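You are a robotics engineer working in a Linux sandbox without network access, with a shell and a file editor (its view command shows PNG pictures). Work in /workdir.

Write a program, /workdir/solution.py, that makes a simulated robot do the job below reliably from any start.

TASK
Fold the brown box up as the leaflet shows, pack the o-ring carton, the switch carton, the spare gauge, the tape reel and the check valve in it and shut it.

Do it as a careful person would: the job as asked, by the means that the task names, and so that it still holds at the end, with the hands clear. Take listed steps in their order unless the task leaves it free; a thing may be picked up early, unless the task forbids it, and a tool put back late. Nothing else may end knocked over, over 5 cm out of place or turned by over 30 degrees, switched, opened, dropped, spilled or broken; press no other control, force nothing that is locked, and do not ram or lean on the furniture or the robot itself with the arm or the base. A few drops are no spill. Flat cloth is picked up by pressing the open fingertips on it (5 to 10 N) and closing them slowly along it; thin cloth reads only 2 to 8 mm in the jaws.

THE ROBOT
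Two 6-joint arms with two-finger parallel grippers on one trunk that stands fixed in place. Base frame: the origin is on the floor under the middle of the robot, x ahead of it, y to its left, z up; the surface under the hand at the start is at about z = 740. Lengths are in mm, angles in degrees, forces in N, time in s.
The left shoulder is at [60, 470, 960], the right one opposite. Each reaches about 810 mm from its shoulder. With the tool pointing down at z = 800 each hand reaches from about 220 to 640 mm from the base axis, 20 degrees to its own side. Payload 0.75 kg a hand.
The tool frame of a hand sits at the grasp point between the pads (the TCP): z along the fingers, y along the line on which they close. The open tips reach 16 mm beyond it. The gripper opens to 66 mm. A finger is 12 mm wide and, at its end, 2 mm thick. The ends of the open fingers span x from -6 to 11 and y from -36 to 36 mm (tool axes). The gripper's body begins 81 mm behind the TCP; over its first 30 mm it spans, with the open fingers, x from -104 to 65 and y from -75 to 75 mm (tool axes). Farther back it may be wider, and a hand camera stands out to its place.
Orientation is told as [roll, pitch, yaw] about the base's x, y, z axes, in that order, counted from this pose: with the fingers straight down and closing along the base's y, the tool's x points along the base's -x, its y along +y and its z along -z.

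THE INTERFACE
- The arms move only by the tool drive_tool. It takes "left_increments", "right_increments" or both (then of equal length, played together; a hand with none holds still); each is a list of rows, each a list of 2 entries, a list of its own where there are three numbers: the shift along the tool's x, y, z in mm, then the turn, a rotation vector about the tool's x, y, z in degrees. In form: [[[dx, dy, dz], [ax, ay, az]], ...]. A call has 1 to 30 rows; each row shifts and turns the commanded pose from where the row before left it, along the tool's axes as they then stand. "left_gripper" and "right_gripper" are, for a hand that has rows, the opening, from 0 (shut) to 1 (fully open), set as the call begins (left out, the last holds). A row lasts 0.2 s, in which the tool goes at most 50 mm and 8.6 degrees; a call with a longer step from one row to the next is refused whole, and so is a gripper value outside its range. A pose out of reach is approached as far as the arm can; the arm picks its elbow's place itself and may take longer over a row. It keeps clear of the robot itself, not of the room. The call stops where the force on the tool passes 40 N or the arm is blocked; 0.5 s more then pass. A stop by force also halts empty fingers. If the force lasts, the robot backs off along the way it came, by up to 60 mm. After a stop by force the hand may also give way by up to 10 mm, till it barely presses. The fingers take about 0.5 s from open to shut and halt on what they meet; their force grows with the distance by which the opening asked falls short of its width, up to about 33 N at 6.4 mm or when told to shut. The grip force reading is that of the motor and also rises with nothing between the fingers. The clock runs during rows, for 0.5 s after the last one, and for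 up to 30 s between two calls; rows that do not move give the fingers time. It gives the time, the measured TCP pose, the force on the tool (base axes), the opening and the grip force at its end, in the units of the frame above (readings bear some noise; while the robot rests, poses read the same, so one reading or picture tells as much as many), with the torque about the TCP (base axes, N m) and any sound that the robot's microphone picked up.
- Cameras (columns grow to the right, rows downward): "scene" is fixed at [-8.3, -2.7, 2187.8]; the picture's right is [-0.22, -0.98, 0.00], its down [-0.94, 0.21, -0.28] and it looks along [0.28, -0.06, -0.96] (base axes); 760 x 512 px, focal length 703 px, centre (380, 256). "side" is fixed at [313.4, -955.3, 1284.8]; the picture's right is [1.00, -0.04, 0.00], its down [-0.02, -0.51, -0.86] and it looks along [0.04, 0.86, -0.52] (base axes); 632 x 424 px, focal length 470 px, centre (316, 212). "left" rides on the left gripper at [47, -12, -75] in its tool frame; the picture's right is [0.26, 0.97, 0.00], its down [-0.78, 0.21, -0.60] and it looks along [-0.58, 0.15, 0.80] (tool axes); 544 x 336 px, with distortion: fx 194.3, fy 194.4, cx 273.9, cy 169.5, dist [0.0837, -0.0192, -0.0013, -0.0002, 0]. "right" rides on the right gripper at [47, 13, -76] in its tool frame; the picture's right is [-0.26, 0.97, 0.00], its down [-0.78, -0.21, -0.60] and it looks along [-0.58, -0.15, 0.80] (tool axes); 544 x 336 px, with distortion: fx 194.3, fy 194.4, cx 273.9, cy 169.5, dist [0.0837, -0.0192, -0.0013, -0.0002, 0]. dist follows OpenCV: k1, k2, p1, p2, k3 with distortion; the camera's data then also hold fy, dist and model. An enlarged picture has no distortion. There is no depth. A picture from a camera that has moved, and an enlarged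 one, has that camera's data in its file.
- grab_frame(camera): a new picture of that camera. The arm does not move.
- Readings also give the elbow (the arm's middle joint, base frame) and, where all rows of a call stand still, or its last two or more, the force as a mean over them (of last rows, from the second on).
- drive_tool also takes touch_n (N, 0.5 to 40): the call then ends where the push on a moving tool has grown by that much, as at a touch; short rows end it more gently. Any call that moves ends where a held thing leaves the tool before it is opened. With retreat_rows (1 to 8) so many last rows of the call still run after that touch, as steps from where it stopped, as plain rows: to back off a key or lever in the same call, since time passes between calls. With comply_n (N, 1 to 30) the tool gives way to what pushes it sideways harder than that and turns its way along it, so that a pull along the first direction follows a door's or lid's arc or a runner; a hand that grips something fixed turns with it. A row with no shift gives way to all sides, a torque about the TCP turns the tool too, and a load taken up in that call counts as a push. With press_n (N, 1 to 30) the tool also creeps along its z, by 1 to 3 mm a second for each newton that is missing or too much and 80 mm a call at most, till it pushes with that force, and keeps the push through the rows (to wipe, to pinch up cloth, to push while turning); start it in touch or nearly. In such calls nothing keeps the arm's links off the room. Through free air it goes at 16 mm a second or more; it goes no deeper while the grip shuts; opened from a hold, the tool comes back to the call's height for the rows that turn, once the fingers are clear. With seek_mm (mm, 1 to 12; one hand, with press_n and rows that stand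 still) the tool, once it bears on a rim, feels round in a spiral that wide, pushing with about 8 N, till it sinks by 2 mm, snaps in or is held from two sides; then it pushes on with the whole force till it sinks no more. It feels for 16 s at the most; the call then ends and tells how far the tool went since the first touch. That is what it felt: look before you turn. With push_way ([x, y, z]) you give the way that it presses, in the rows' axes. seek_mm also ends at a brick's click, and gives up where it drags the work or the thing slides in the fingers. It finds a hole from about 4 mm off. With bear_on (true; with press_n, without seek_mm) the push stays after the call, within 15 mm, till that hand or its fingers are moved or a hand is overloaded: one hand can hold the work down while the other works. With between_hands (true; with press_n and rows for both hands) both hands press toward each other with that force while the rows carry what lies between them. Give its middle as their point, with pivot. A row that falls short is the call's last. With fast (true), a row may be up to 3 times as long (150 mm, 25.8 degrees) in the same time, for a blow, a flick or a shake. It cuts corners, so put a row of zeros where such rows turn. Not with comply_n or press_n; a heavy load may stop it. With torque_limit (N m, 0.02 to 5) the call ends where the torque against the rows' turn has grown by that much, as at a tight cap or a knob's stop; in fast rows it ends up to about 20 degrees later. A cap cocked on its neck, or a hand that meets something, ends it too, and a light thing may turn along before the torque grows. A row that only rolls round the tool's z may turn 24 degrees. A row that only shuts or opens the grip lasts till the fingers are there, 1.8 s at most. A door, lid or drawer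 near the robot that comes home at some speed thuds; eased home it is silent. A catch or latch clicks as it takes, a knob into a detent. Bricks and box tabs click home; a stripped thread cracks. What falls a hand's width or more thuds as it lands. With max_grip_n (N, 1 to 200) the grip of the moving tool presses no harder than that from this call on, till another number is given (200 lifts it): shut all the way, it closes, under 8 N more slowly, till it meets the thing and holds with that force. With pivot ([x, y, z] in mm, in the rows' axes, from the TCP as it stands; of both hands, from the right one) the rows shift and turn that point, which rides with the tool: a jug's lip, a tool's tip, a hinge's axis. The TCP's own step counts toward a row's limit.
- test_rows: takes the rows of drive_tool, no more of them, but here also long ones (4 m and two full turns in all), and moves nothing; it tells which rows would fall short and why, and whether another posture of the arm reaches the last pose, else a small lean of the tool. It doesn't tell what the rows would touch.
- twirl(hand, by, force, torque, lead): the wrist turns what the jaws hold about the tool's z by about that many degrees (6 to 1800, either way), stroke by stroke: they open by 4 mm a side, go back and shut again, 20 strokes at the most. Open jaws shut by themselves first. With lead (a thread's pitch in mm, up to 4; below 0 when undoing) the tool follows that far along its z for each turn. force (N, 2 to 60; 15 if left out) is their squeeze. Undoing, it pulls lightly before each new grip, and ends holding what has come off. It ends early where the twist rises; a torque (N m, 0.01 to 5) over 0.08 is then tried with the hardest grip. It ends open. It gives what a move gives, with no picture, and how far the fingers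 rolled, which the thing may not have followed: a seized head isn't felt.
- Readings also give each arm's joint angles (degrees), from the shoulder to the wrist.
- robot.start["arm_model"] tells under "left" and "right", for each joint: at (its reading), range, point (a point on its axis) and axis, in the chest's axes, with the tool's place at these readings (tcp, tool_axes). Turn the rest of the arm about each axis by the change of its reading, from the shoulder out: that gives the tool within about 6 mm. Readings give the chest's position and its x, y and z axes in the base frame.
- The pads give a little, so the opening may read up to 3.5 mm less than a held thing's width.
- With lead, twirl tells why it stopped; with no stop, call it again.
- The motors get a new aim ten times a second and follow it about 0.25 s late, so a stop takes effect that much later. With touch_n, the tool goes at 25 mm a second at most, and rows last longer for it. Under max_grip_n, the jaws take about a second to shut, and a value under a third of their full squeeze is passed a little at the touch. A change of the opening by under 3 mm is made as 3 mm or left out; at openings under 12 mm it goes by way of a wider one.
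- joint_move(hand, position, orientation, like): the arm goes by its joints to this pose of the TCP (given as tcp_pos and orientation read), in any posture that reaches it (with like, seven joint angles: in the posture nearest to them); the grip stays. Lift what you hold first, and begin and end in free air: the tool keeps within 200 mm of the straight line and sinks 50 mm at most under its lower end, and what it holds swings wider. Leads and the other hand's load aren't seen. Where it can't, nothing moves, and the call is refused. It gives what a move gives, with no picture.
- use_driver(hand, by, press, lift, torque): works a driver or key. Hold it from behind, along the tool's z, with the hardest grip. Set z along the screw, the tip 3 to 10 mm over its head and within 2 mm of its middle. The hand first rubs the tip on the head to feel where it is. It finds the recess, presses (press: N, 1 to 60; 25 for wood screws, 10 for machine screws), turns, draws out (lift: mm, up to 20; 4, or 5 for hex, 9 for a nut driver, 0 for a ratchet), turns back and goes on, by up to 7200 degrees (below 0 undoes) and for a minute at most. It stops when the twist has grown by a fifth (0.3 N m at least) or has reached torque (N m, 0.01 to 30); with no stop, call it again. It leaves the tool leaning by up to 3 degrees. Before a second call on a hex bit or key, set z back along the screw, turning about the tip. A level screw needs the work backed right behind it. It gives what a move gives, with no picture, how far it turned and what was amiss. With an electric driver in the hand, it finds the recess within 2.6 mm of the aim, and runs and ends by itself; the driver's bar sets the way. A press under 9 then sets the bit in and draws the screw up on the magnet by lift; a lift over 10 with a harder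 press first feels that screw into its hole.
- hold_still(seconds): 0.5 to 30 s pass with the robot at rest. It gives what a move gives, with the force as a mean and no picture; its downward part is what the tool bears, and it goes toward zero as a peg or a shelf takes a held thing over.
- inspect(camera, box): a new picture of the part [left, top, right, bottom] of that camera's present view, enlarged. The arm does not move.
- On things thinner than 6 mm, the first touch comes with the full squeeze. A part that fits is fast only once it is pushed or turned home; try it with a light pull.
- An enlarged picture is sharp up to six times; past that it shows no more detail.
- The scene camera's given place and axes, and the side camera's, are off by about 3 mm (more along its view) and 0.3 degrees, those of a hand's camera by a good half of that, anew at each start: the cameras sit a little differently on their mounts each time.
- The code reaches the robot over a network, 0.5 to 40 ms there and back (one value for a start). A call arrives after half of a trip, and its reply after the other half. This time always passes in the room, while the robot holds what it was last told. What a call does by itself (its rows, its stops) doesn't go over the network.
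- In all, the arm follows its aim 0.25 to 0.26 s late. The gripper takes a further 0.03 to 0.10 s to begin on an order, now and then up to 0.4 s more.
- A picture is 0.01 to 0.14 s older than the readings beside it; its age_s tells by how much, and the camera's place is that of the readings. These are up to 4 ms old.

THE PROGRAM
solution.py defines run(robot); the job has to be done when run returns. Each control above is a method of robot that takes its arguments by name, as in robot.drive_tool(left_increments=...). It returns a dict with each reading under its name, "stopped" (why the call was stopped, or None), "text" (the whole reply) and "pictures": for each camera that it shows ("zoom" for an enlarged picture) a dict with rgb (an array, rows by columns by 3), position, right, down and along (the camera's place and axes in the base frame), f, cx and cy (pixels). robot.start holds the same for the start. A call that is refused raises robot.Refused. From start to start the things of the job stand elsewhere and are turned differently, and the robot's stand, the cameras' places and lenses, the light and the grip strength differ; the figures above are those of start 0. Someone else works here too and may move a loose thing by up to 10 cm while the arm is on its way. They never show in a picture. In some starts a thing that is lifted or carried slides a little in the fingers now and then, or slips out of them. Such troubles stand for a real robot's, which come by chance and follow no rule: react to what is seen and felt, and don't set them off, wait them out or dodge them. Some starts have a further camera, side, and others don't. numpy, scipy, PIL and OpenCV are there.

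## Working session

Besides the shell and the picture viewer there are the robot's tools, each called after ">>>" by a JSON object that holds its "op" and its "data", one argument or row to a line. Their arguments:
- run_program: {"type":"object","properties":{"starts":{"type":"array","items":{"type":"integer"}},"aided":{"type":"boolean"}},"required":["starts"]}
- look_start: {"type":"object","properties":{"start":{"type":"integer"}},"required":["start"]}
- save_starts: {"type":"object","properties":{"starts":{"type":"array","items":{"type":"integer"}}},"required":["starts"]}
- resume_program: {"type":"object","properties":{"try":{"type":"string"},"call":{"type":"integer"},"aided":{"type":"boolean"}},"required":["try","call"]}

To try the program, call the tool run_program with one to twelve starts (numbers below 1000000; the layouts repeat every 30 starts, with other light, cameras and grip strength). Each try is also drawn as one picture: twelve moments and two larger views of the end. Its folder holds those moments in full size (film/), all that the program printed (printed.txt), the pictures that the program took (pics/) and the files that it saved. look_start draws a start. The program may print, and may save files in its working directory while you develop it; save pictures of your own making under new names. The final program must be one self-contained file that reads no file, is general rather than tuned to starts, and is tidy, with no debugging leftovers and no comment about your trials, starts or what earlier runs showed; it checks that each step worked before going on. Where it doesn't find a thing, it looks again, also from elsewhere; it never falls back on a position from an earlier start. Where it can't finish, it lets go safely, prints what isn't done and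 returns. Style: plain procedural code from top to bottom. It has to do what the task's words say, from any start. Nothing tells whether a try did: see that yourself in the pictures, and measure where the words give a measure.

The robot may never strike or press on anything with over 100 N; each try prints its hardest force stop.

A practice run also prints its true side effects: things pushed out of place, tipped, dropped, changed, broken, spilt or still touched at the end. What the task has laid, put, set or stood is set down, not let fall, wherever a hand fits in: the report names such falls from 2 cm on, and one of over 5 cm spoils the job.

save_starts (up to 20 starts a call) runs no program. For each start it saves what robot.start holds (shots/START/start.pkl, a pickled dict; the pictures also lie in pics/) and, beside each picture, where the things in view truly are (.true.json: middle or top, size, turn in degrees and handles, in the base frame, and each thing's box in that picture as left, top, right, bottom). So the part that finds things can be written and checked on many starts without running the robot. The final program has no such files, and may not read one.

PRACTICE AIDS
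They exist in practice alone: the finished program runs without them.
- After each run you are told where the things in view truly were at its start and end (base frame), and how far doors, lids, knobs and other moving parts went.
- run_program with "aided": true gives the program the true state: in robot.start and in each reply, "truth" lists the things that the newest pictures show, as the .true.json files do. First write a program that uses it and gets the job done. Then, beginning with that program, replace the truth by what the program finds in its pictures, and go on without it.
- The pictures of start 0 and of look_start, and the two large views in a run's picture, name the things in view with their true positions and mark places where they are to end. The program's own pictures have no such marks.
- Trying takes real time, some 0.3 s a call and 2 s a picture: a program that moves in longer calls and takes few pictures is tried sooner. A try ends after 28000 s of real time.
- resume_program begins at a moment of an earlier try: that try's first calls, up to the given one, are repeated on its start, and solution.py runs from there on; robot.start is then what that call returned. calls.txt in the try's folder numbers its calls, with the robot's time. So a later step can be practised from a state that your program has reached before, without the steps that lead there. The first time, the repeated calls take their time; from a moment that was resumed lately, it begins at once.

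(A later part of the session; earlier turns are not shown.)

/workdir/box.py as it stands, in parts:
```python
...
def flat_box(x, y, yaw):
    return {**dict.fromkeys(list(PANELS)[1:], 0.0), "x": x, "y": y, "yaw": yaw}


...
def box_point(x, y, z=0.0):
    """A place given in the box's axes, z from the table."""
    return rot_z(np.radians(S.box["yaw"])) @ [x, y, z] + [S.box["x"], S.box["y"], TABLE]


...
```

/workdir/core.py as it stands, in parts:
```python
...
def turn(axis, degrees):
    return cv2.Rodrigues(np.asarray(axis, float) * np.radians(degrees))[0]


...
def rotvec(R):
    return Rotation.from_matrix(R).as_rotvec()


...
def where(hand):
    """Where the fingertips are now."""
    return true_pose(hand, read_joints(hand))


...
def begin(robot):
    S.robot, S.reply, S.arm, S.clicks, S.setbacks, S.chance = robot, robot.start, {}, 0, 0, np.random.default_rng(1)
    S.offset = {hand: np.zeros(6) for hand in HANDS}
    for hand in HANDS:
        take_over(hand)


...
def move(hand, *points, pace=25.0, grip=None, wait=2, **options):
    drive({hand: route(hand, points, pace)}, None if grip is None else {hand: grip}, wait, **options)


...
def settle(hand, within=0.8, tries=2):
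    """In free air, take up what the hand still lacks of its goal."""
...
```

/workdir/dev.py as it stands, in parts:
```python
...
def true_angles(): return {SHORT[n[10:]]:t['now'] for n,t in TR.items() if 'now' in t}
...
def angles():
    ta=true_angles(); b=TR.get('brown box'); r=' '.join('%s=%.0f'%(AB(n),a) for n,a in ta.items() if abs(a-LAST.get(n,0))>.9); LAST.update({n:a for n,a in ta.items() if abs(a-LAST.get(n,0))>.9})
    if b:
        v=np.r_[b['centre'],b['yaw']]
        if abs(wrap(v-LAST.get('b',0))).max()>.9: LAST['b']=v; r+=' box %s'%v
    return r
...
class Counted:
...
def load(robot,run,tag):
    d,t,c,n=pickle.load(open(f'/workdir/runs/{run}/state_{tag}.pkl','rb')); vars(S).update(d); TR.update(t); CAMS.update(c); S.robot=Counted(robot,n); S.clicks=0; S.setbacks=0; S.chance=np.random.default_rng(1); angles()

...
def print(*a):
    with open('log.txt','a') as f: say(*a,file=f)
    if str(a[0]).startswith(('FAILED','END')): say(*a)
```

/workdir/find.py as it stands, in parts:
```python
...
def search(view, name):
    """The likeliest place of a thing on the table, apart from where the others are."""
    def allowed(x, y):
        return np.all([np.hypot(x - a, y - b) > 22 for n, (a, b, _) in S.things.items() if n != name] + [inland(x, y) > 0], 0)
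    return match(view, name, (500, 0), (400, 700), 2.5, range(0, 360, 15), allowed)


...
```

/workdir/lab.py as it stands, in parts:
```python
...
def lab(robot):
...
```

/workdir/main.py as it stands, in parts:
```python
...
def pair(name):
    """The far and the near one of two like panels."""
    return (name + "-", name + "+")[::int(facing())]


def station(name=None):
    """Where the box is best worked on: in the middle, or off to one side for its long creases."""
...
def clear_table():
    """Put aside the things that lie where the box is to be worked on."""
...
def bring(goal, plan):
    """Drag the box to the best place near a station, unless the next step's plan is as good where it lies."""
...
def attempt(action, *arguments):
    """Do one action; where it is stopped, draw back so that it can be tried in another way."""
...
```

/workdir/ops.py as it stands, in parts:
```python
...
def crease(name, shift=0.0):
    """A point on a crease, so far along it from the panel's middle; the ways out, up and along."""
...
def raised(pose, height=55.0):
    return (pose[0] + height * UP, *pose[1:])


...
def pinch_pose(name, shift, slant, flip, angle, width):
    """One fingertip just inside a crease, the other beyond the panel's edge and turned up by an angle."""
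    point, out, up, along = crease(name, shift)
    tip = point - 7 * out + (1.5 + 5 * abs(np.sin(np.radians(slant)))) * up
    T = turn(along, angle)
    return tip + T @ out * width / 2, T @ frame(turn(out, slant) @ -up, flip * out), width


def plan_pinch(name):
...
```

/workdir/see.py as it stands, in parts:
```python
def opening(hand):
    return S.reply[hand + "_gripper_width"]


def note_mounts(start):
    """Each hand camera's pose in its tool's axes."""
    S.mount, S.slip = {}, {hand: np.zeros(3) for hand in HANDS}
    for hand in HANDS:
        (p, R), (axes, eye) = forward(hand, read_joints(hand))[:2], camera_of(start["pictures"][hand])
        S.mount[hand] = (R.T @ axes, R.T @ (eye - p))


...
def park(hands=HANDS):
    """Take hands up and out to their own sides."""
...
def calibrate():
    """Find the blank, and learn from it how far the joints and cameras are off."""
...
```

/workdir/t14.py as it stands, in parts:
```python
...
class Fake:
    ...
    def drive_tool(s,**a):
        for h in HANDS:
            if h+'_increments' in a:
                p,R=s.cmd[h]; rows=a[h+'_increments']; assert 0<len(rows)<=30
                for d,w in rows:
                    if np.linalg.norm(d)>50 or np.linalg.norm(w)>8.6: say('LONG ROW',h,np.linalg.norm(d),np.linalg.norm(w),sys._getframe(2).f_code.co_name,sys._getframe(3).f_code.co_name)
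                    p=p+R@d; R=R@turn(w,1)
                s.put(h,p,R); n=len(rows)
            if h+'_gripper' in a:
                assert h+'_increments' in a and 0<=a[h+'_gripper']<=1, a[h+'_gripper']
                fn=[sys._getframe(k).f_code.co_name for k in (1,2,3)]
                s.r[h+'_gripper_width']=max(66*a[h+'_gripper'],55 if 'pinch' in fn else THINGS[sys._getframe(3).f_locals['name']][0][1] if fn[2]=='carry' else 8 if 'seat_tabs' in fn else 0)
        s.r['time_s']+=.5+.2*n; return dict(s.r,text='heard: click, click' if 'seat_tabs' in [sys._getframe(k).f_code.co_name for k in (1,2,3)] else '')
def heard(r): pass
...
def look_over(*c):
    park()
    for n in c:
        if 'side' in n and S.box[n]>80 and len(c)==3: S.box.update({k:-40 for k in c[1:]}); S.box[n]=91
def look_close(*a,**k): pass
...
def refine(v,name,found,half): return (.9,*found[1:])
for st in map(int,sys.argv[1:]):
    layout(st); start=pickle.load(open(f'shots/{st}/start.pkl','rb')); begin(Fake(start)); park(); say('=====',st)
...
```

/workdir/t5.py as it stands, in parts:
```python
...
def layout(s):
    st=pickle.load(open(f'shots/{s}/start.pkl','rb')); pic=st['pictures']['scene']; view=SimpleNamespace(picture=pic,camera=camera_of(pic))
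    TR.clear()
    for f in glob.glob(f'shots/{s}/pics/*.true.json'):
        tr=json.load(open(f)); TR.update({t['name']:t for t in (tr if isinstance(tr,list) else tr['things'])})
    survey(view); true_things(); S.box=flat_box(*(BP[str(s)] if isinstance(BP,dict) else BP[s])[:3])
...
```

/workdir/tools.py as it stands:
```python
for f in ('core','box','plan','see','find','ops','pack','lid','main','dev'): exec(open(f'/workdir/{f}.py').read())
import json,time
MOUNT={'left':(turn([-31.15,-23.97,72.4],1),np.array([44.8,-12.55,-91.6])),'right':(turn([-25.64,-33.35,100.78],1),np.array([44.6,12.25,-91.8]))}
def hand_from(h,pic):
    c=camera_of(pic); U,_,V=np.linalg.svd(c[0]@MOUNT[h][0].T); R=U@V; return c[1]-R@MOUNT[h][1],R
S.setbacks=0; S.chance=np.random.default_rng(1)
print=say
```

```bash
cd /workdir; python3 - <<'E'
import glob,re
for f in sorted(glob.glob('runs/064_start*/log.txt')):
    buf=[]
    for l in open(f):
        if l.startswith('    ') and ' ph' in l: buf.append(l.strip())
        if l.startswith('LAB'):
            _,n,k,d=l.split(' ',3); d=eval(d)
            if d['th0']<2:
                sh=buf[0]; g=lambda key,s:re.search(key+r'(\S+)',s)[1]
                print(f[14:-8].ljust(2),n.rstrip('+-'),k.ljust(4),'OK ' if d['ok'] else ' - ','P%d G%-2d n%-2s'%(d['P'],d['G'],'s' if d['slow'] else d['rows']),'e%+.1f'%d['e'],'a0=%-2d'%d['a'],'a%5s'%g(' a',sh),'g%4s'%g(' g',sh),'F',''.join(sh.split('F')[1]).replace('  ',' '),'th%.0f'%d['th'], buf[-1].split(' g')[1].split(' tip')[0] if d['ok'] else '')
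            buf=[]
E
```

```text
0  wing near OK  P18 G17 n8  e-0.3 a0=13 a  4.1 g 8.7 F [-1 -1 24] th18 16.3 a-2.7 ov3.3
0  side near OK  P26 G17 n4  e+0.2 a0=7  a  5.3 g 8.6 F [-2 4 33] th0 0.1 a4.1 ov1.4
0  wing far   -  P18 G8  n8  e+0.1 a0=13 a  6.2 g 8.9 F [-2 0 23] th0 
0  wing far   -  P26 G12 n4  e+0.3 a0=13 a  8.9 g 8.6 F [-5 -2 29] th1 
0  wing far   -  P26 G17 n8  e+0.5 a0=7  a  4.1 g 9.0 F [-2 0 32] th2 
0  side far   -  P18 G17 n4  e+0.0 a0=7  a  1.7 g 9.0 F [ 2 -2 24] th0 
0  side far   -  P26 G8  n4  e+0.2 a0=7  a -1.0 g 5.2 F [-2 2 28] th0 
0  side far  OK  P26 G17 n16 e-0.0 a0=7  a -2.8 g 9.2 F [ 3 0 26] th17 15.6 a-3.6 ov2.7
0  flap far   -  P18 G8  n16 e+0.4 a0=7  a  5.6 g 5.8 F [-6 -1 27] th0 
0  flap far   -  P18 G8  n4  e+0.3 a0=7  a  2.3 g 5.4 F [-3 -2 25] th1 
10 wing near OK  P18 G12 n8  e-0.1 a0=13 a  4.3 g11.1 F [-1 0 25] th19 9.0 a-0.6 ov3.0
10 side near OK  P18 G17 n8  e+0.0 a0=7  a  4.5 g 9.5 F [ 2 -2 23] th17 13.8 a-3.2 ov3.1
10 wing far   -  P26 G12 n4  e+0.1 a0=7  a  1.0 g10.6 F [-1 1 23] th0 
10 wing far   -  P26 G12 n8  e+0.3 a0=7  a  6.7 g11.2 F [ 2 3 27] th0 
10 wing far   -  P18 G8  n16 e+0.3 a0=7  a  5.7 g 6.7 F [ 3 2 21] th0 
10 side far   -  P18 G17 ns  e+0.2 a0=7  a -1.7 g11.6 F [ 0 0 18] th0 
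10 side far   -  P18 G12 n4  e+0.2 a0=7  a  2.2 g11.2 F [ 1 -1 21] th0 
10 side far   -  P26 G8  n8  e+0.2 a0=7  a  2.5 g 5.9 F [-4 3 25] th1 
10 flap far  OK  P18 G12 n4  e+0.0 a0=7  a -0.9 g11.5 F [ 1 0 22] th18 11.6 a-2.1 ov2.6
12 wing near OK  P26 G12 n8  e+0.0 a0=7  a  4.1 g 9.1 F [ 2 0 30] th13 0.1 a4.1 ov-14.4
12 side near  -  P18 G8  n4  e+0.3 a0=7  a  5.3 g 5.6 F [ 1 2 23] th0 
12 side near  -  P26 G17 n16 e+0.2 a0=7  a  4.9 g 9.0 F [ 2 1 32] th9 
12 wing far   -  P26 G12 n16 e+0.3 a0=13 a  8.2 g 8.6 F [ 0 0 29] th3 
12 side far   -  P18 G17 ns  e-0.0 a0=7  a  0.9 g 9.2 F [ 7 -4 20] th0 
12 side far   -  P26 G8  n16 e+0.1 a0=7  a  2.1 g 5.5 F [ 8 -4 24] th0 
12 side far   -  P18 G12 n16 e-0.1 a0=7  a -0.4 g 8.4 F [ 5 -4 20] th0 
12 flap far   -  P18 G8  n4  e+0.1 a0=7  a -0.0 g 6.0 F [-2 -2 26] th1 
14 wing near  -  P26 G12 n8  e+0.0 a0=13 a  7.6 g 8.4 F [-1 -1 34] th7 
14 wing far   -  P26 G8  n8  e+0.6 a0=13 a 14.9 g 6.6 F [ 1 3 31] th0 
14 wing far   -  P26 G17 ns  e+0.5 a0=7  a  6.9 g 9.0 F [ 0 2 27] th4 
14 side far  OK  P18 G17 n8  e+0.4 a0=7  a  1.1 g 9.8 F [ 5 -3 21] th17 0.0 a-4.4 ov-20.1
14 flap far  OK  P18 G12 n8  e+0.1 a0=7  a  4.6 g 9.8 F [-1 1 28] th22 10.0 a3.6 ov3.0
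15 side near OK  P26 G17 n4  e+0.4 a0=7  a  4.7 g 9.7 F [-1 2 31] th0 0.1 a4.3 ov-6.7
15 wing far   -  P26 G12 n4  e+0.2 a0=7  a  4.0 g 9.3 F [-1 0 28] th1 
15 wing far   -  P18 G8  ns  e+0.1 a0=13 a  9.1 g 7.4 F [-1 0 19] th1 
15 wing far   -  P26 G12 ns  e+0.2 a0=7  a  4.7 g 9.1 F [-4 0 29] th6 
15 side far   -  P18 G12 n8  e-0.2 a0=7  a -3.4 g 9.6 F [ 6 -3 22] th0 
15 side far   -  P18 G12 ns  e+0.1 a0=7  a -1.8 g 9.8 F [ 3 0 19] th3 
16 wing far   -  P26 G8  n8  e+0.4 a0=13 a 12.9 g 6.0 F [ 0 2 26] th0 
16 wing far   -  P26 G12 n8  e+0.4 a0=7  a  3.5 g10.9 F [ 4 4 34] th4 
16 side far   -  P18 G12 n16 e-0.1 a0=7  a  0.4 g10.4 F [ 0 0 19] th6 
17 wing near OK  P26 G12 ns  e+0.3 a0=7  a  3.3 g 9.9 F [-2 -1 36] th17 10.2 a-0.3 ov2.2
17 side near  -  P18 G17 n16 e+0.2 a0=7  a  5.5 g11.4 F [ 2 3 22] th9 
17 wing far   -  P18 G17 n4  e+0.1 a0=7  a  3.9 g 9.8 F [ 4 3 23] th3 
17 side far  OK  P18 G17 ns  e-0.5 a0=7  a -6.9 g10.7 F [ 3 0 20] th0 10.7 a-6.9 ov1.2
17 flap far  OK  P26 G8  n16 e+0.2 a0=7  a  5.7 g 6.2 F [ 1 1 26] th16 0.1 a6.2 ov-18.1
2  wing near OK  P26 G12 n16 e-0.2 a0=7  a -1.8 g 9.0 F [-4 -3 39] th10 8.8 a-3.0 ov2.4
2  side near  -  P26 G12 n4  e-0.0 a0=7  a  1.7 g 8.7 F [ 2 -2 24] th0 
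2  side near  -  P18 G17 n16 e-0.0 a0=7  a  5.4 g 9.4 F [ 1 0 20] th16 
2  wing far   -  P18 G8  n8  e+0.4 a0=13 a 15.1 g 5.5 F [-2 2 23] th0 
2  wing far   -  P18 G12 ns  e+0.4 a0=13 a 14.2 g10.3 F [-4 -2 24] th0 
2  wing far   -  P26 G12 n8  e+0.3 a0=7  a  4.8 g 8.7 F [-5 1 28] th0 
2  side far   -  P18 G8  ns  e+0.1 a0=7  a  0.8 g 5.4 F [ 2 0 19] th0 
5  side near  -  P18 G8  n16 e+0.4 a0=7  a  9.3 g 6.8 F [ 1 -4 28] th0 
5  side near  -  P26 G8  ns  e+0.3 a0=7  a 10.8 g 5.2 F [ 1 -4 34] th0 
5  side near  -  P26 G17 n4  e+0.3 a0=7  a  7.3 g 9.3 F [ 2 -4 33] th0 
5  wing far   -  P26 G17 n4  e+0.3 a0=13 a 10.9 g 8.9 F [-3 0 29] th2 
5  wing far  OK  P26 G17 n8  e+0.4 a0=7  a  5.5 g 8.7 F [-2 -1 26] th17 15.1 a-3.3 ov3.5
5  side far   -  P26 G17 n4  e-0.6 a0=7  a -3.1 g 9.6 F [ 3 -2 28] th12 
5  flap far  OK  P18 G8  n16 e+0.1 a0=13 a 10.6 g 6.1 F [-1 0 25] th26 8.2 a9.5 ov2.8
6  wing near OK  P18 G17 ns  e+0.0 a0=7  a -2.4 g 9.5 F [-1 -1 23] th17 14.5 a-4.1 ov3.5
6  side near OK  P18 G12 n16 e-0.0 a0=7  a  1.6 g10.0 F [-3 4 24] th18 12.7 a-3.8 ov3.5
6  wing far   -  P26 G8  n16 e+0.6 a0=7  a  5.0 g 6.5 F [ 0 0 28] th3 
6  side far   -  P18 G17 ns  e-0.0 a0=7  a  1.6 g 9.7 F [ 0 -1 22] th0 
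6  side far   -  P18 G12 n4  e-0.0 a0=7  a  1.6 g10.0 F [ 1 0 22] th0 
6  side far   -  P26 G12 n4  e+0.0 a0=7  a  3.6 g 9.5 F [-3 2 30] th0 
7  wing near OK  P18 G12 n8  e+0.0 a0=13 a  8.3 g10.5 F [ 0 2 25] th22 9.7 a4.7 ov3.0
7  side near OK  P18 G12 n4  e-0.1 a0=7  a -2.5 g11.5 F [-3 -4 30] th16 10.6 a-2.6 ov2.7
7  wing far   -  P18 G17 n16 e+0.2 a0=13 a  7.6 g10.7 F [-2 1 22] th0 
7  wing far   -  P26 G8  n4  e+0.6 a0=13 a 15.3 g 7.0 F [ 1 0 28] th0 
7  wing far   -  P26 G8  n8  e+0.5 a0=13 a 16.5 g 6.6 F [ 1 0 30] th0 
7  side far   -  P26 G8  n16 e+0.2 a0=7  a  9.7 g 6.8 F [ 1 1 25] th7 
7  flap far  OK  P26 G17 n4  e+0.0 a0=13 a  6.4 g11.1 F [-1 1 37] th13 0.1 a7.0 ov-13.1
8  wing near OK  P18 G12 n8  e-0.0 a0=13 a  3.2 g 9.2 F [-1 -2 25] th20 9.8 a1.5 ov2.6
8  side near  -  P26 G8  n16 e+0.2 a0=7  a  4.5 g 4.8 F [ 1 -1 26] th15 
8  wing far   -  P26 G8  n16 e+0.5 a0=7  a 11.0 g 5.2 F [-3 1 27] th1 
8  wing far   -  P18 G12 n4  e+0.5 a0=7  a  7.0 g 8.9 F [ 2 4 21] th1 
8  wing far   -  P18 G12 ns  e+0.2 a0=13 a 12.9 g 9.0 F [-1 0 20] th9 
8  side far   -  P26 G8  n4  e+0.4 a0=7  a 11.0 g 6.4 F [ 2 -2 29] th0 
8  side far   -  P18 G8  n16 e+0.2 a0=7  a  6.0 g 4.4 F [ 4 -4 21] th12 
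```

```bash
cd /workdir; for s in 7 8 10 12 14 15 16 17; do awk '/^    (shut|r[0-9])/{b=b"\n"$0} /^LAB/{if($0~/slow.: 1/ && $0~/ok.: 0/) print substr($0,1,50) b; b=""}' runs/064_start$s/log.txt; done | cut -c1-100
```

```text
LAB wing- far {'P': 18, 'G': 12, 'rows': 16, 'a': 
    shut ph-2.8 th0.7 w57.4 g9.0 a12.9 ov1.8 tip(-8.5,2.6) F[-1  0 20]
    r0 ph0.7 th5.3 w57.0 g9.9 a12.7 ov1.9 tip(-9.5,3.0) F[ 7  4 10]
    r5 ph4.7 th10.5 w56.7 g9.8 a12.6 ov1.9 tip(-11.3,3.2) F[ 6  2 11]
    r10 ph9.1 th16.0 w56.4 g9.9 a12.6 ov1.9 tip(-13.0,3.2) F[ 6  2 12]
    r15 ph13.6 th21.7 w55.8 g10.0 a12.4 ov1.9 tip(-14.3,3.4) F[ 7  0 13]
    r20 ph18.2 th26.1 w53.3 g8.4 a10.2 ov1.5 tip(-13.2,3.7) F[ 7  2 10]
    r25 ph22.9 th29.8 w49.9 g7.1 a6.8 ov1.3 tip(-11.9,4.2) F[ 8  2 12]
    r30 ph27.7 th8.8 w32.2 g0.1 a-10.4 ov-10.9 tip(-9.0,4.2) F[ 4  0 11]
LAB side- far {'P': 18, 'G': 17, 'rows': 4, 'a': 7
    shut ph-2.6 th0.2 w51.2 g11.6 a-1.7 ov1.0 tip(4.7,2.9) F[ 0  0 18]
    r0 ph0.1 th2.6 w42.2 g8.6 a-10.6 ov0.8 tip(1.5,3.6) F[ 8 -2 10]
    r5 ph3.6 th-0.0 w25.1 g0.0 a-27.7 ov-3.1 tip(2.2,3.3) F[ 1  0 11]
LAB side- far {'P': 18, 'G': 17, 'rows': 16, 'a': 
    shut ph-2.9 th0.3 w53.8 g9.2 a0.9 ov1.5 tip(1.7,2.8) F[ 7 -4 20]
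    r0 ph-0.4 th2.5 w43.5 g11.3 a-9.3 ov1.1 tip(-1.7,3.6) F[ 6  1 13]
    r5 ph3.0 th-0.0 w25.2 g0.2 a-27.6 ov-2.8 tip(0.2,3.3) F[ 0  2 14]
LAB wing- far {'P': 26, 'G': 17, 'rows': 16, 'a': 
    shut ph-2.8 th0.3 w51.4 g9.0 a6.9 ov1.3 tip(-2.9,3.0) F[ 0  2 27]
    r0 ph0.4 th4.2 w51.0 g14.9 a6.6 ov1.4 tip(-4.2,3.0) F[ 9  6 16]
    r5 ph4.1 th8.5 w50.8 g14.6 a6.6 ov1.4 tip(-6.6,3.2) F[ 9  5 16]
    r10 ph8.3 th13.4 w50.4 g15.9 a6.4 ov1.6 tip(-8.4,3.3) F[ 9  4 16]
    r15 ph12.7 th16.2 w43.9 g10.8 a-0.2 ov1.3 tip(-7.2,3.7) F[ 9  2 17]
    r20 ph17.0 th19.5 w42.0 g16.1 a-2.1 ov1.1 tip(-6.9,3.6) F[ 9  3 17]
    r25 ph21.1 th3.7 w23.3 g0.0 a-20.0 ov-7.5 tip(-5.7,3.8) F[ 4  0 18]
LAB wing- far {'P': 18, 'G': 8, 'rows': 16, 'a': 1
    shut ph-2.9 th1.1 w53.6 g7.4 a9.1 ov2.1 tip(-4.8,2.8) F[-1  0 19]
    r0 ph-0.1 th4.5 w53.3 g6.6 a8.9 ov2.1 tip(-9.4,2.8) F[8 4 9]
    r5 ph4.0 th9.5 w53.1 g6.3 a8.9 ov2.1 tip(-12.3,3.0) F[ 7  3 10]
    r10 ph8.4 th14.7 w52.9 g5.4 a9.0 ov2.1 tip(-13.5,3.1) F[ 6  0 12]
    r15 ph12.4 th1.3 w39.5 g0.1 a-3.9 ov-9.2 tip(-12.9,3.3) F[ 1 -1 12]
    r20 ph16.4 th1.3 w26.3 g0.0 a-16.9 ov-8.2 tip(-11.4,3.2) F[ 0 -1 13]
LAB wing- far {'P': 26, 'G': 12, 'rows': 8, 'a': 7
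    shut ph-3.2 th1.3 w49.1 g9.1 a4.7 ov2.2 tip(-0.8,2.6) F[-4  0 29]
    r0 ph0.7 th5.6 w48.8 g9.7 a4.5 ov2.2 tip(-3.4,3.0) F[ 9  3 16]
    r5 ph4.4 th9.7 w48.7 g9.8 a4.5 ov2.3 tip(-5.6,3.2) F[ 6  1 18]
    r10 ph8.3 th14.1 w48.4 g10.0 a4.4 ov2.4 tip(-8.1,3.0) F[10  2 17]
    r15 ph12.4 th18.5 w48.2 g9.4 a4.4 ov2.4 tip(-10.4,3.2) F[ 8  1 20]
    r20 ph16.9 th22.7 w47.8 g9.2 a4.1 ov1.9 tip(-10.9,3.6) F[ 7  1 21]
    r25 ph20.9 th5.6 w35.9 g0.1 a-6.9 ov-10.7 tip(-10.3,3.7) F[ 5  0 22]
    r30 ph25.3 th5.6 w25.2 g0.1 a-17.8 ov-8.8 tip(-10.4,3.7) F[ 1 -1 22]
LAB side- far {'P': 18, 'G': 12, 'rows': 8, 'a': 7
    shut ph-2.8 th0.0 w51.1 g9.8 a-1.8 ov1.0 tip(5.6,4.2) F[ 3  0 19]
    r0 ph-0.1 th2.7 w50.3 g9.9 a-2.5 ov1.1 tip(-3.9,4.3) F[ 6 -2 12]
    r5 ph4.0 th6.6 w49.6 g9.7 a-3.1 ov1.1 tip(-6.8,4.7) F[ 5 -1 13]
    r10 ph8.2 th10.7 w49.5 g9.9 a-3.2 ov1.3 tip(-7.4,4.8) F[ 6 -1 13]
    r15 ph12.9 th15.3 w49.5 g9.5 a-3.1 ov1.4 tip(-8.3,4.8) F[ 7  0 13]
    r20 ph17.5 th19.7 w49.5 g9.7 a-3.1 ov1.5 tip(-8.6,5.0) F[ 7  0 13]
    r25 ph22.1 th1.9 w29.9 g0.1 a-20.7 ov-11.9 tip(-6.8,4.5) F[ 1  2 13]
```

```bash
cd /workdir
cat > t19.py <<'E'
exec(open('/workdir/t5.py').read().split("if __name__")[0])
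layout(2); print(GRIDS['wing+'].mean(0))
S.things={}
for name,sh in (('wing-',(10,25,35,45)),('side-',(0,35,55,70))):
  for x in (375,390,405):
    for y in (60,110):
      S.box=flat_box(x,y,180); out=[]
      for s in sh:
          SHIFTS[name]=(s,); c,w=plan_pinch(name); out.append('%d:%.1f%s'%(s,c,w[0][0]))
      print(name,x,y,out)
E
python3 t19.py
```

```text
[115.6 219.4   0. ]
wing- 375 60 ['10:0.6r', '25:0.7r', '35:0.8r', '45:0.9r']
wing- 375 110 ['10:0.6r', '25:0.6r', '35:0.6r', '45:0.7r']
wing- 390 60 ['10:0.7r', '25:0.7r', '35:0.8r', '45:0.9r']
wing- 390 110 ['10:1.1r', '25:0.8r', '35:0.8r', '45:0.8r']
wing- 405 60 ['10:0.9r', '25:0.8r', '35:0.9r', '45:0.9r']
wing- 405 110 ['10:1.8r', '25:1.4r', '35:1.1r', '45:1.0r']
side- 375 60 ['0:12.4l', '35:40.0l', '55:43.3l', '70:42.0r']
side- 375 110 ['0:1.0l', '35:2.2l', '55:3.7l', '70:25.4l']
side- 390 60 ['0:24.3l', '35:42.8l', '55:46.1l', '70:44.8r']
side- 390 110 ['0:1.6l', '35:13.6l', '55:27.3l', '70:40.7l']
side- 405 60 ['0:40.4l', '35:45.7l', '55:48.9l', '70:47.6r']
side- 405 110 ['0:11.9l', '35:36.8l', '55:41.3l', '70:43.6l']
```

```bash
cd /workdir; cat > lab.py <<'E'
def lab_pinch(name,P,G,H,loop):
    cost,(hand,*way)=plan_pinch(name); a=7
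    W=WIDTH[name]; span=min(66,W+a+5); flat=-np.degrees(3/(W+a))
    fix=np.eye(3)
    def at(angle,width,push,h=0):
        p,R,_=pinch_pose(name,*way,angle,width); tip=pinch_pose(name,*way,angle,0)[0]
        return tip+fix@(p-tip),fix@R,-push*UP-h*crease(name)[1]
    def rolled():
        y=where(hand)[1][:,1]; o=crease(name)[1]; y=y*np.sign(y@o); return np.degrees(np.arcsin(y[2]))
    def state(tag,x):
        th=true_angles().get(name,0); ph=rolled(); w=opening(hand); d=np.radians(th-ph); f=np.radians(ph)
        ae=(w-W*np.cos(d)+1.5*np.sin(f))/np.cos(f)
        p,R=where(hand); point,out,up,along=crease(name); tip=p-R[:,1]*np.sign(R[:,1]@out)*w/2
        G0=pinch_pose(name,*way,x,0)[1]; err=np.degrees(rotvec(G0.T@R)); b=TR['brown box']
        return '%s ph%.1f th%.1f w%.1f g%.1f a%.1f ov%.1f sl%.1f tw%.1f tip(%.1f,%.1f) F%s box%.1f'%(tag,ph,th,w,S.reply[hand+'_grasp_force'],ae,W*np.sin(d)-ae*np.sin(f)-1.5*np.cos(f),err[1],err[2],(tip-point)@out,tip[2]-TABLE,np.round(S.reply[hand+'_contact_force']).astype(int),(np.array(b['centre'])-box_point(0,0))@out)
    go({hand:(*raised(at(flat,span,0),30)[:2],span)})
    look_close(hand,low=name)
    move(hand,raised(at(flat,span,0),6),pace=8); settle(hand)
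    th0=true_angles().get(name,0); cmd=flat-.2; es=[]
    move(hand,at(cmd,span,0),at(cmd,span,16),pace=4)
    for _ in range(3):
        e=rolled()-flat; es.append(e)
        if e<0.45: break
        cmd-=e; move(hand,at(cmd,span,16))
    move(hand,grip=25,wait=5,max_grip_n=11); width=opening(hand); e=rolled()-flat
    print('   ',state('shut',flat)); top=0
    if width>W-6:
        push=P
        for x in (2,9,17,26,35,44):
            move(hand,at(x,width-x/12,push*(1-0.3*(x/46)**3),H),pace=8,wait=0,max_grip_n=G if x>2 else 11)
            print('   ',state('r%d'%x,x)); top=max(top,true_angles().get(name,0))
            if opening(hand)<W-12: break
            push=min(P,push+33-S.reply[hand+'_contact_force'][2])
            if loop: fix=turn(np.degrees(rotvec(pinch_pose(name,*way,x,0)[1]@where(hand)[1].T)),.8)@fix
    ok=opening(hand)>W-12; w=opening(hand); fix=np.eye(3)
    p=S.arm[hand].goal[0]
    move(hand,(p+3*UP,None,REST),grip=min(66,opening(hand)+10),pace=6,wait=1)
    move(hand,raised(at(15,66,0),12),raised(at(5,66,0),60),grip=66,pace=12,wait=0)
    th=true_angles().get(name,0)
    print('LAB',name,'near' if name[-1] in '+-' and name==pair(name[:-1])[1] else 'far',dict(P=P,G=G,H=H,loop=loop,way=[hand]+way,th0=round(th0,1),es=[round(float(x),1) for x in es],e=round(float(e),1),w0=round(width-W-a,1),ok=int(ok),w=round(w-W,1),top=top,th=round(th,1)))
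    S.box[name]=th
    return ok
def lab(robot):
    import traceback
    S.reply=robot.start; note_mounts(robot.start); heard(robot.start); begin(Counted(robot))
    rng=np.random.default_rng(int(abs(robot.start['left_tcp_pos'][0])*10))
    try:
        calibrate(); clear_table()
        for name in (pair('wing')[0],pair('side')[0],pair('side')[1],pair('wing')[1],'flap'):
            for k in range(4):
                if S.reply['time_s']>500: return
                bring(station(name),lambda:plan_pinch(name))
                par=(int(rng.choice([22,30])),int(rng.choice([14,18])),int(rng.choice([0,4])),int(rng.choice([0,1])))
                ok=attempt(lab_pinch,name,*par); look_over()
                if ok or true_angles().get(name,0)>2: break
    except Exception as e: print(traceback.format_exc(limit=-3)); print('FAILED',e)
E
cat > t17.py <<'E'
import sys
src=open('/workdir/t14.py').read().split("for st in map")[0].replace("55 if 'pinch' in fn","52 if 'lab_pinch' in fn")
exec(src); exec(open('/workdir/lab.py').read()); print=say
layout(2); start=pickle.load(open('shots/2/start.pkl','rb')); begin(Fake(start)); park(); TR['brown box']={'centre':[0,0,0]}
for name in ('wing-','side+'):
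    bring(station(name),lambda:plan_pinch(name)); lab_pinch(name,30,12,4,0); S.box[name]=0
E
python3 t17.py 2>&1 | tail -12 | cut -c1-200
```

```text
    r26 ph15.2 th0.0 w52.0 g0.0 a9.8 ov-15.7 sl3.0 tw4.6 tip(-70.3,-47.7) F[ 0  0 20] box-405.0
    r35 ph25.4 th0.0 w52.0 g0.0 a13.8 ov-26.4 sl2.8 tw5.5 tip(-63.9,-47.5) F[ 0  0 20] box-405.0
    r44 ph34.8 th0.0 w52.0 g0.0 a19.8 ov-37.9 sl1.6 tw5.0 tip(-59.1,-45.5) F[ 0  0 20] box-405.0
LAB wing- far {'P': 30, 'G': 12, 'H': 4, 'loop': 0, 'way': ['right', 45, 0, -1], 'th0': 0.0, 'es': [-4.0], 'e': -4.0, 'w0': 0.5, 'ok': 1, 'w': 7.5, 'top': 0, 'th': 0.0}
    shut ph-3.4 th0.0 w52.0 g0.0 a-0.9 ov1.6 sl2.4 tw-0.7 tip(13.1,-14.4) F[ 0  0 20] box405.0
    r2 ph2.4 th0.0 w52.0 g0.0 a-0.8 ov-3.7 sl4.8 tw0.5 tip(-14.5,-29.9) F[ 0  0 20] box405.0
    r9 ph7.5 th0.0 w52.0 g0.0 a-0.3 ov-8.3 sl5.4 tw1.5 tip(-22.6,-30.8) F[ 0  0 20] box405.0
    r17 ph13.2 th0.0 w52.0 g0.0 a0.9 ov-13.7 sl6.5 tw1.9 tip(-32.0,-33.3) F[ 0  0 20] box405.0
    r26 ph19.9 th0.0 w52.0 g0.0 a2.9 ov-20.4 sl7.8 tw1.3 tip(-40.5,-37.6) F[ 0  0 20] box405.0
    r35 ph27.2 th0.0 w52.0 g0.0 a6.4 ov-28.5 sl8.5 tw-0.2 tip(-44.9,-42.1) F[ 0  0 20] box405.0
    r44 ph35.8 th0.0 w52.0 g0.0 a12.3 ov-39.3 sl8.0 tw-2.3 tip(-43.5,-44.4) F[ 0  0 20] box405.0
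LAB side+ near {'P': 30, 'G': 12, 'H': 4, 'loop': 0, 'way': ['left', 0, 0, -1], 'th0': 0.0, 'es': [2.3, -0.5], 'e': -0.5, 'w0': -7.9, 'ok': 1, 'w': -0.9, 'top': 0, 'th': 0.0}
```

```bash
cd /workdir; sed -i "s/^        push=P$/        push=min(P,49-S.reply[hand+'_contact_force'][2])/" lab.py; grep -n "push=min" lab.py
```

```text
28:        push=min(P,49-S.reply[hand+'_contact_force'][2])
33:            push=min(P,push+33-S.reply[hand+'_contact_force'][2])
```

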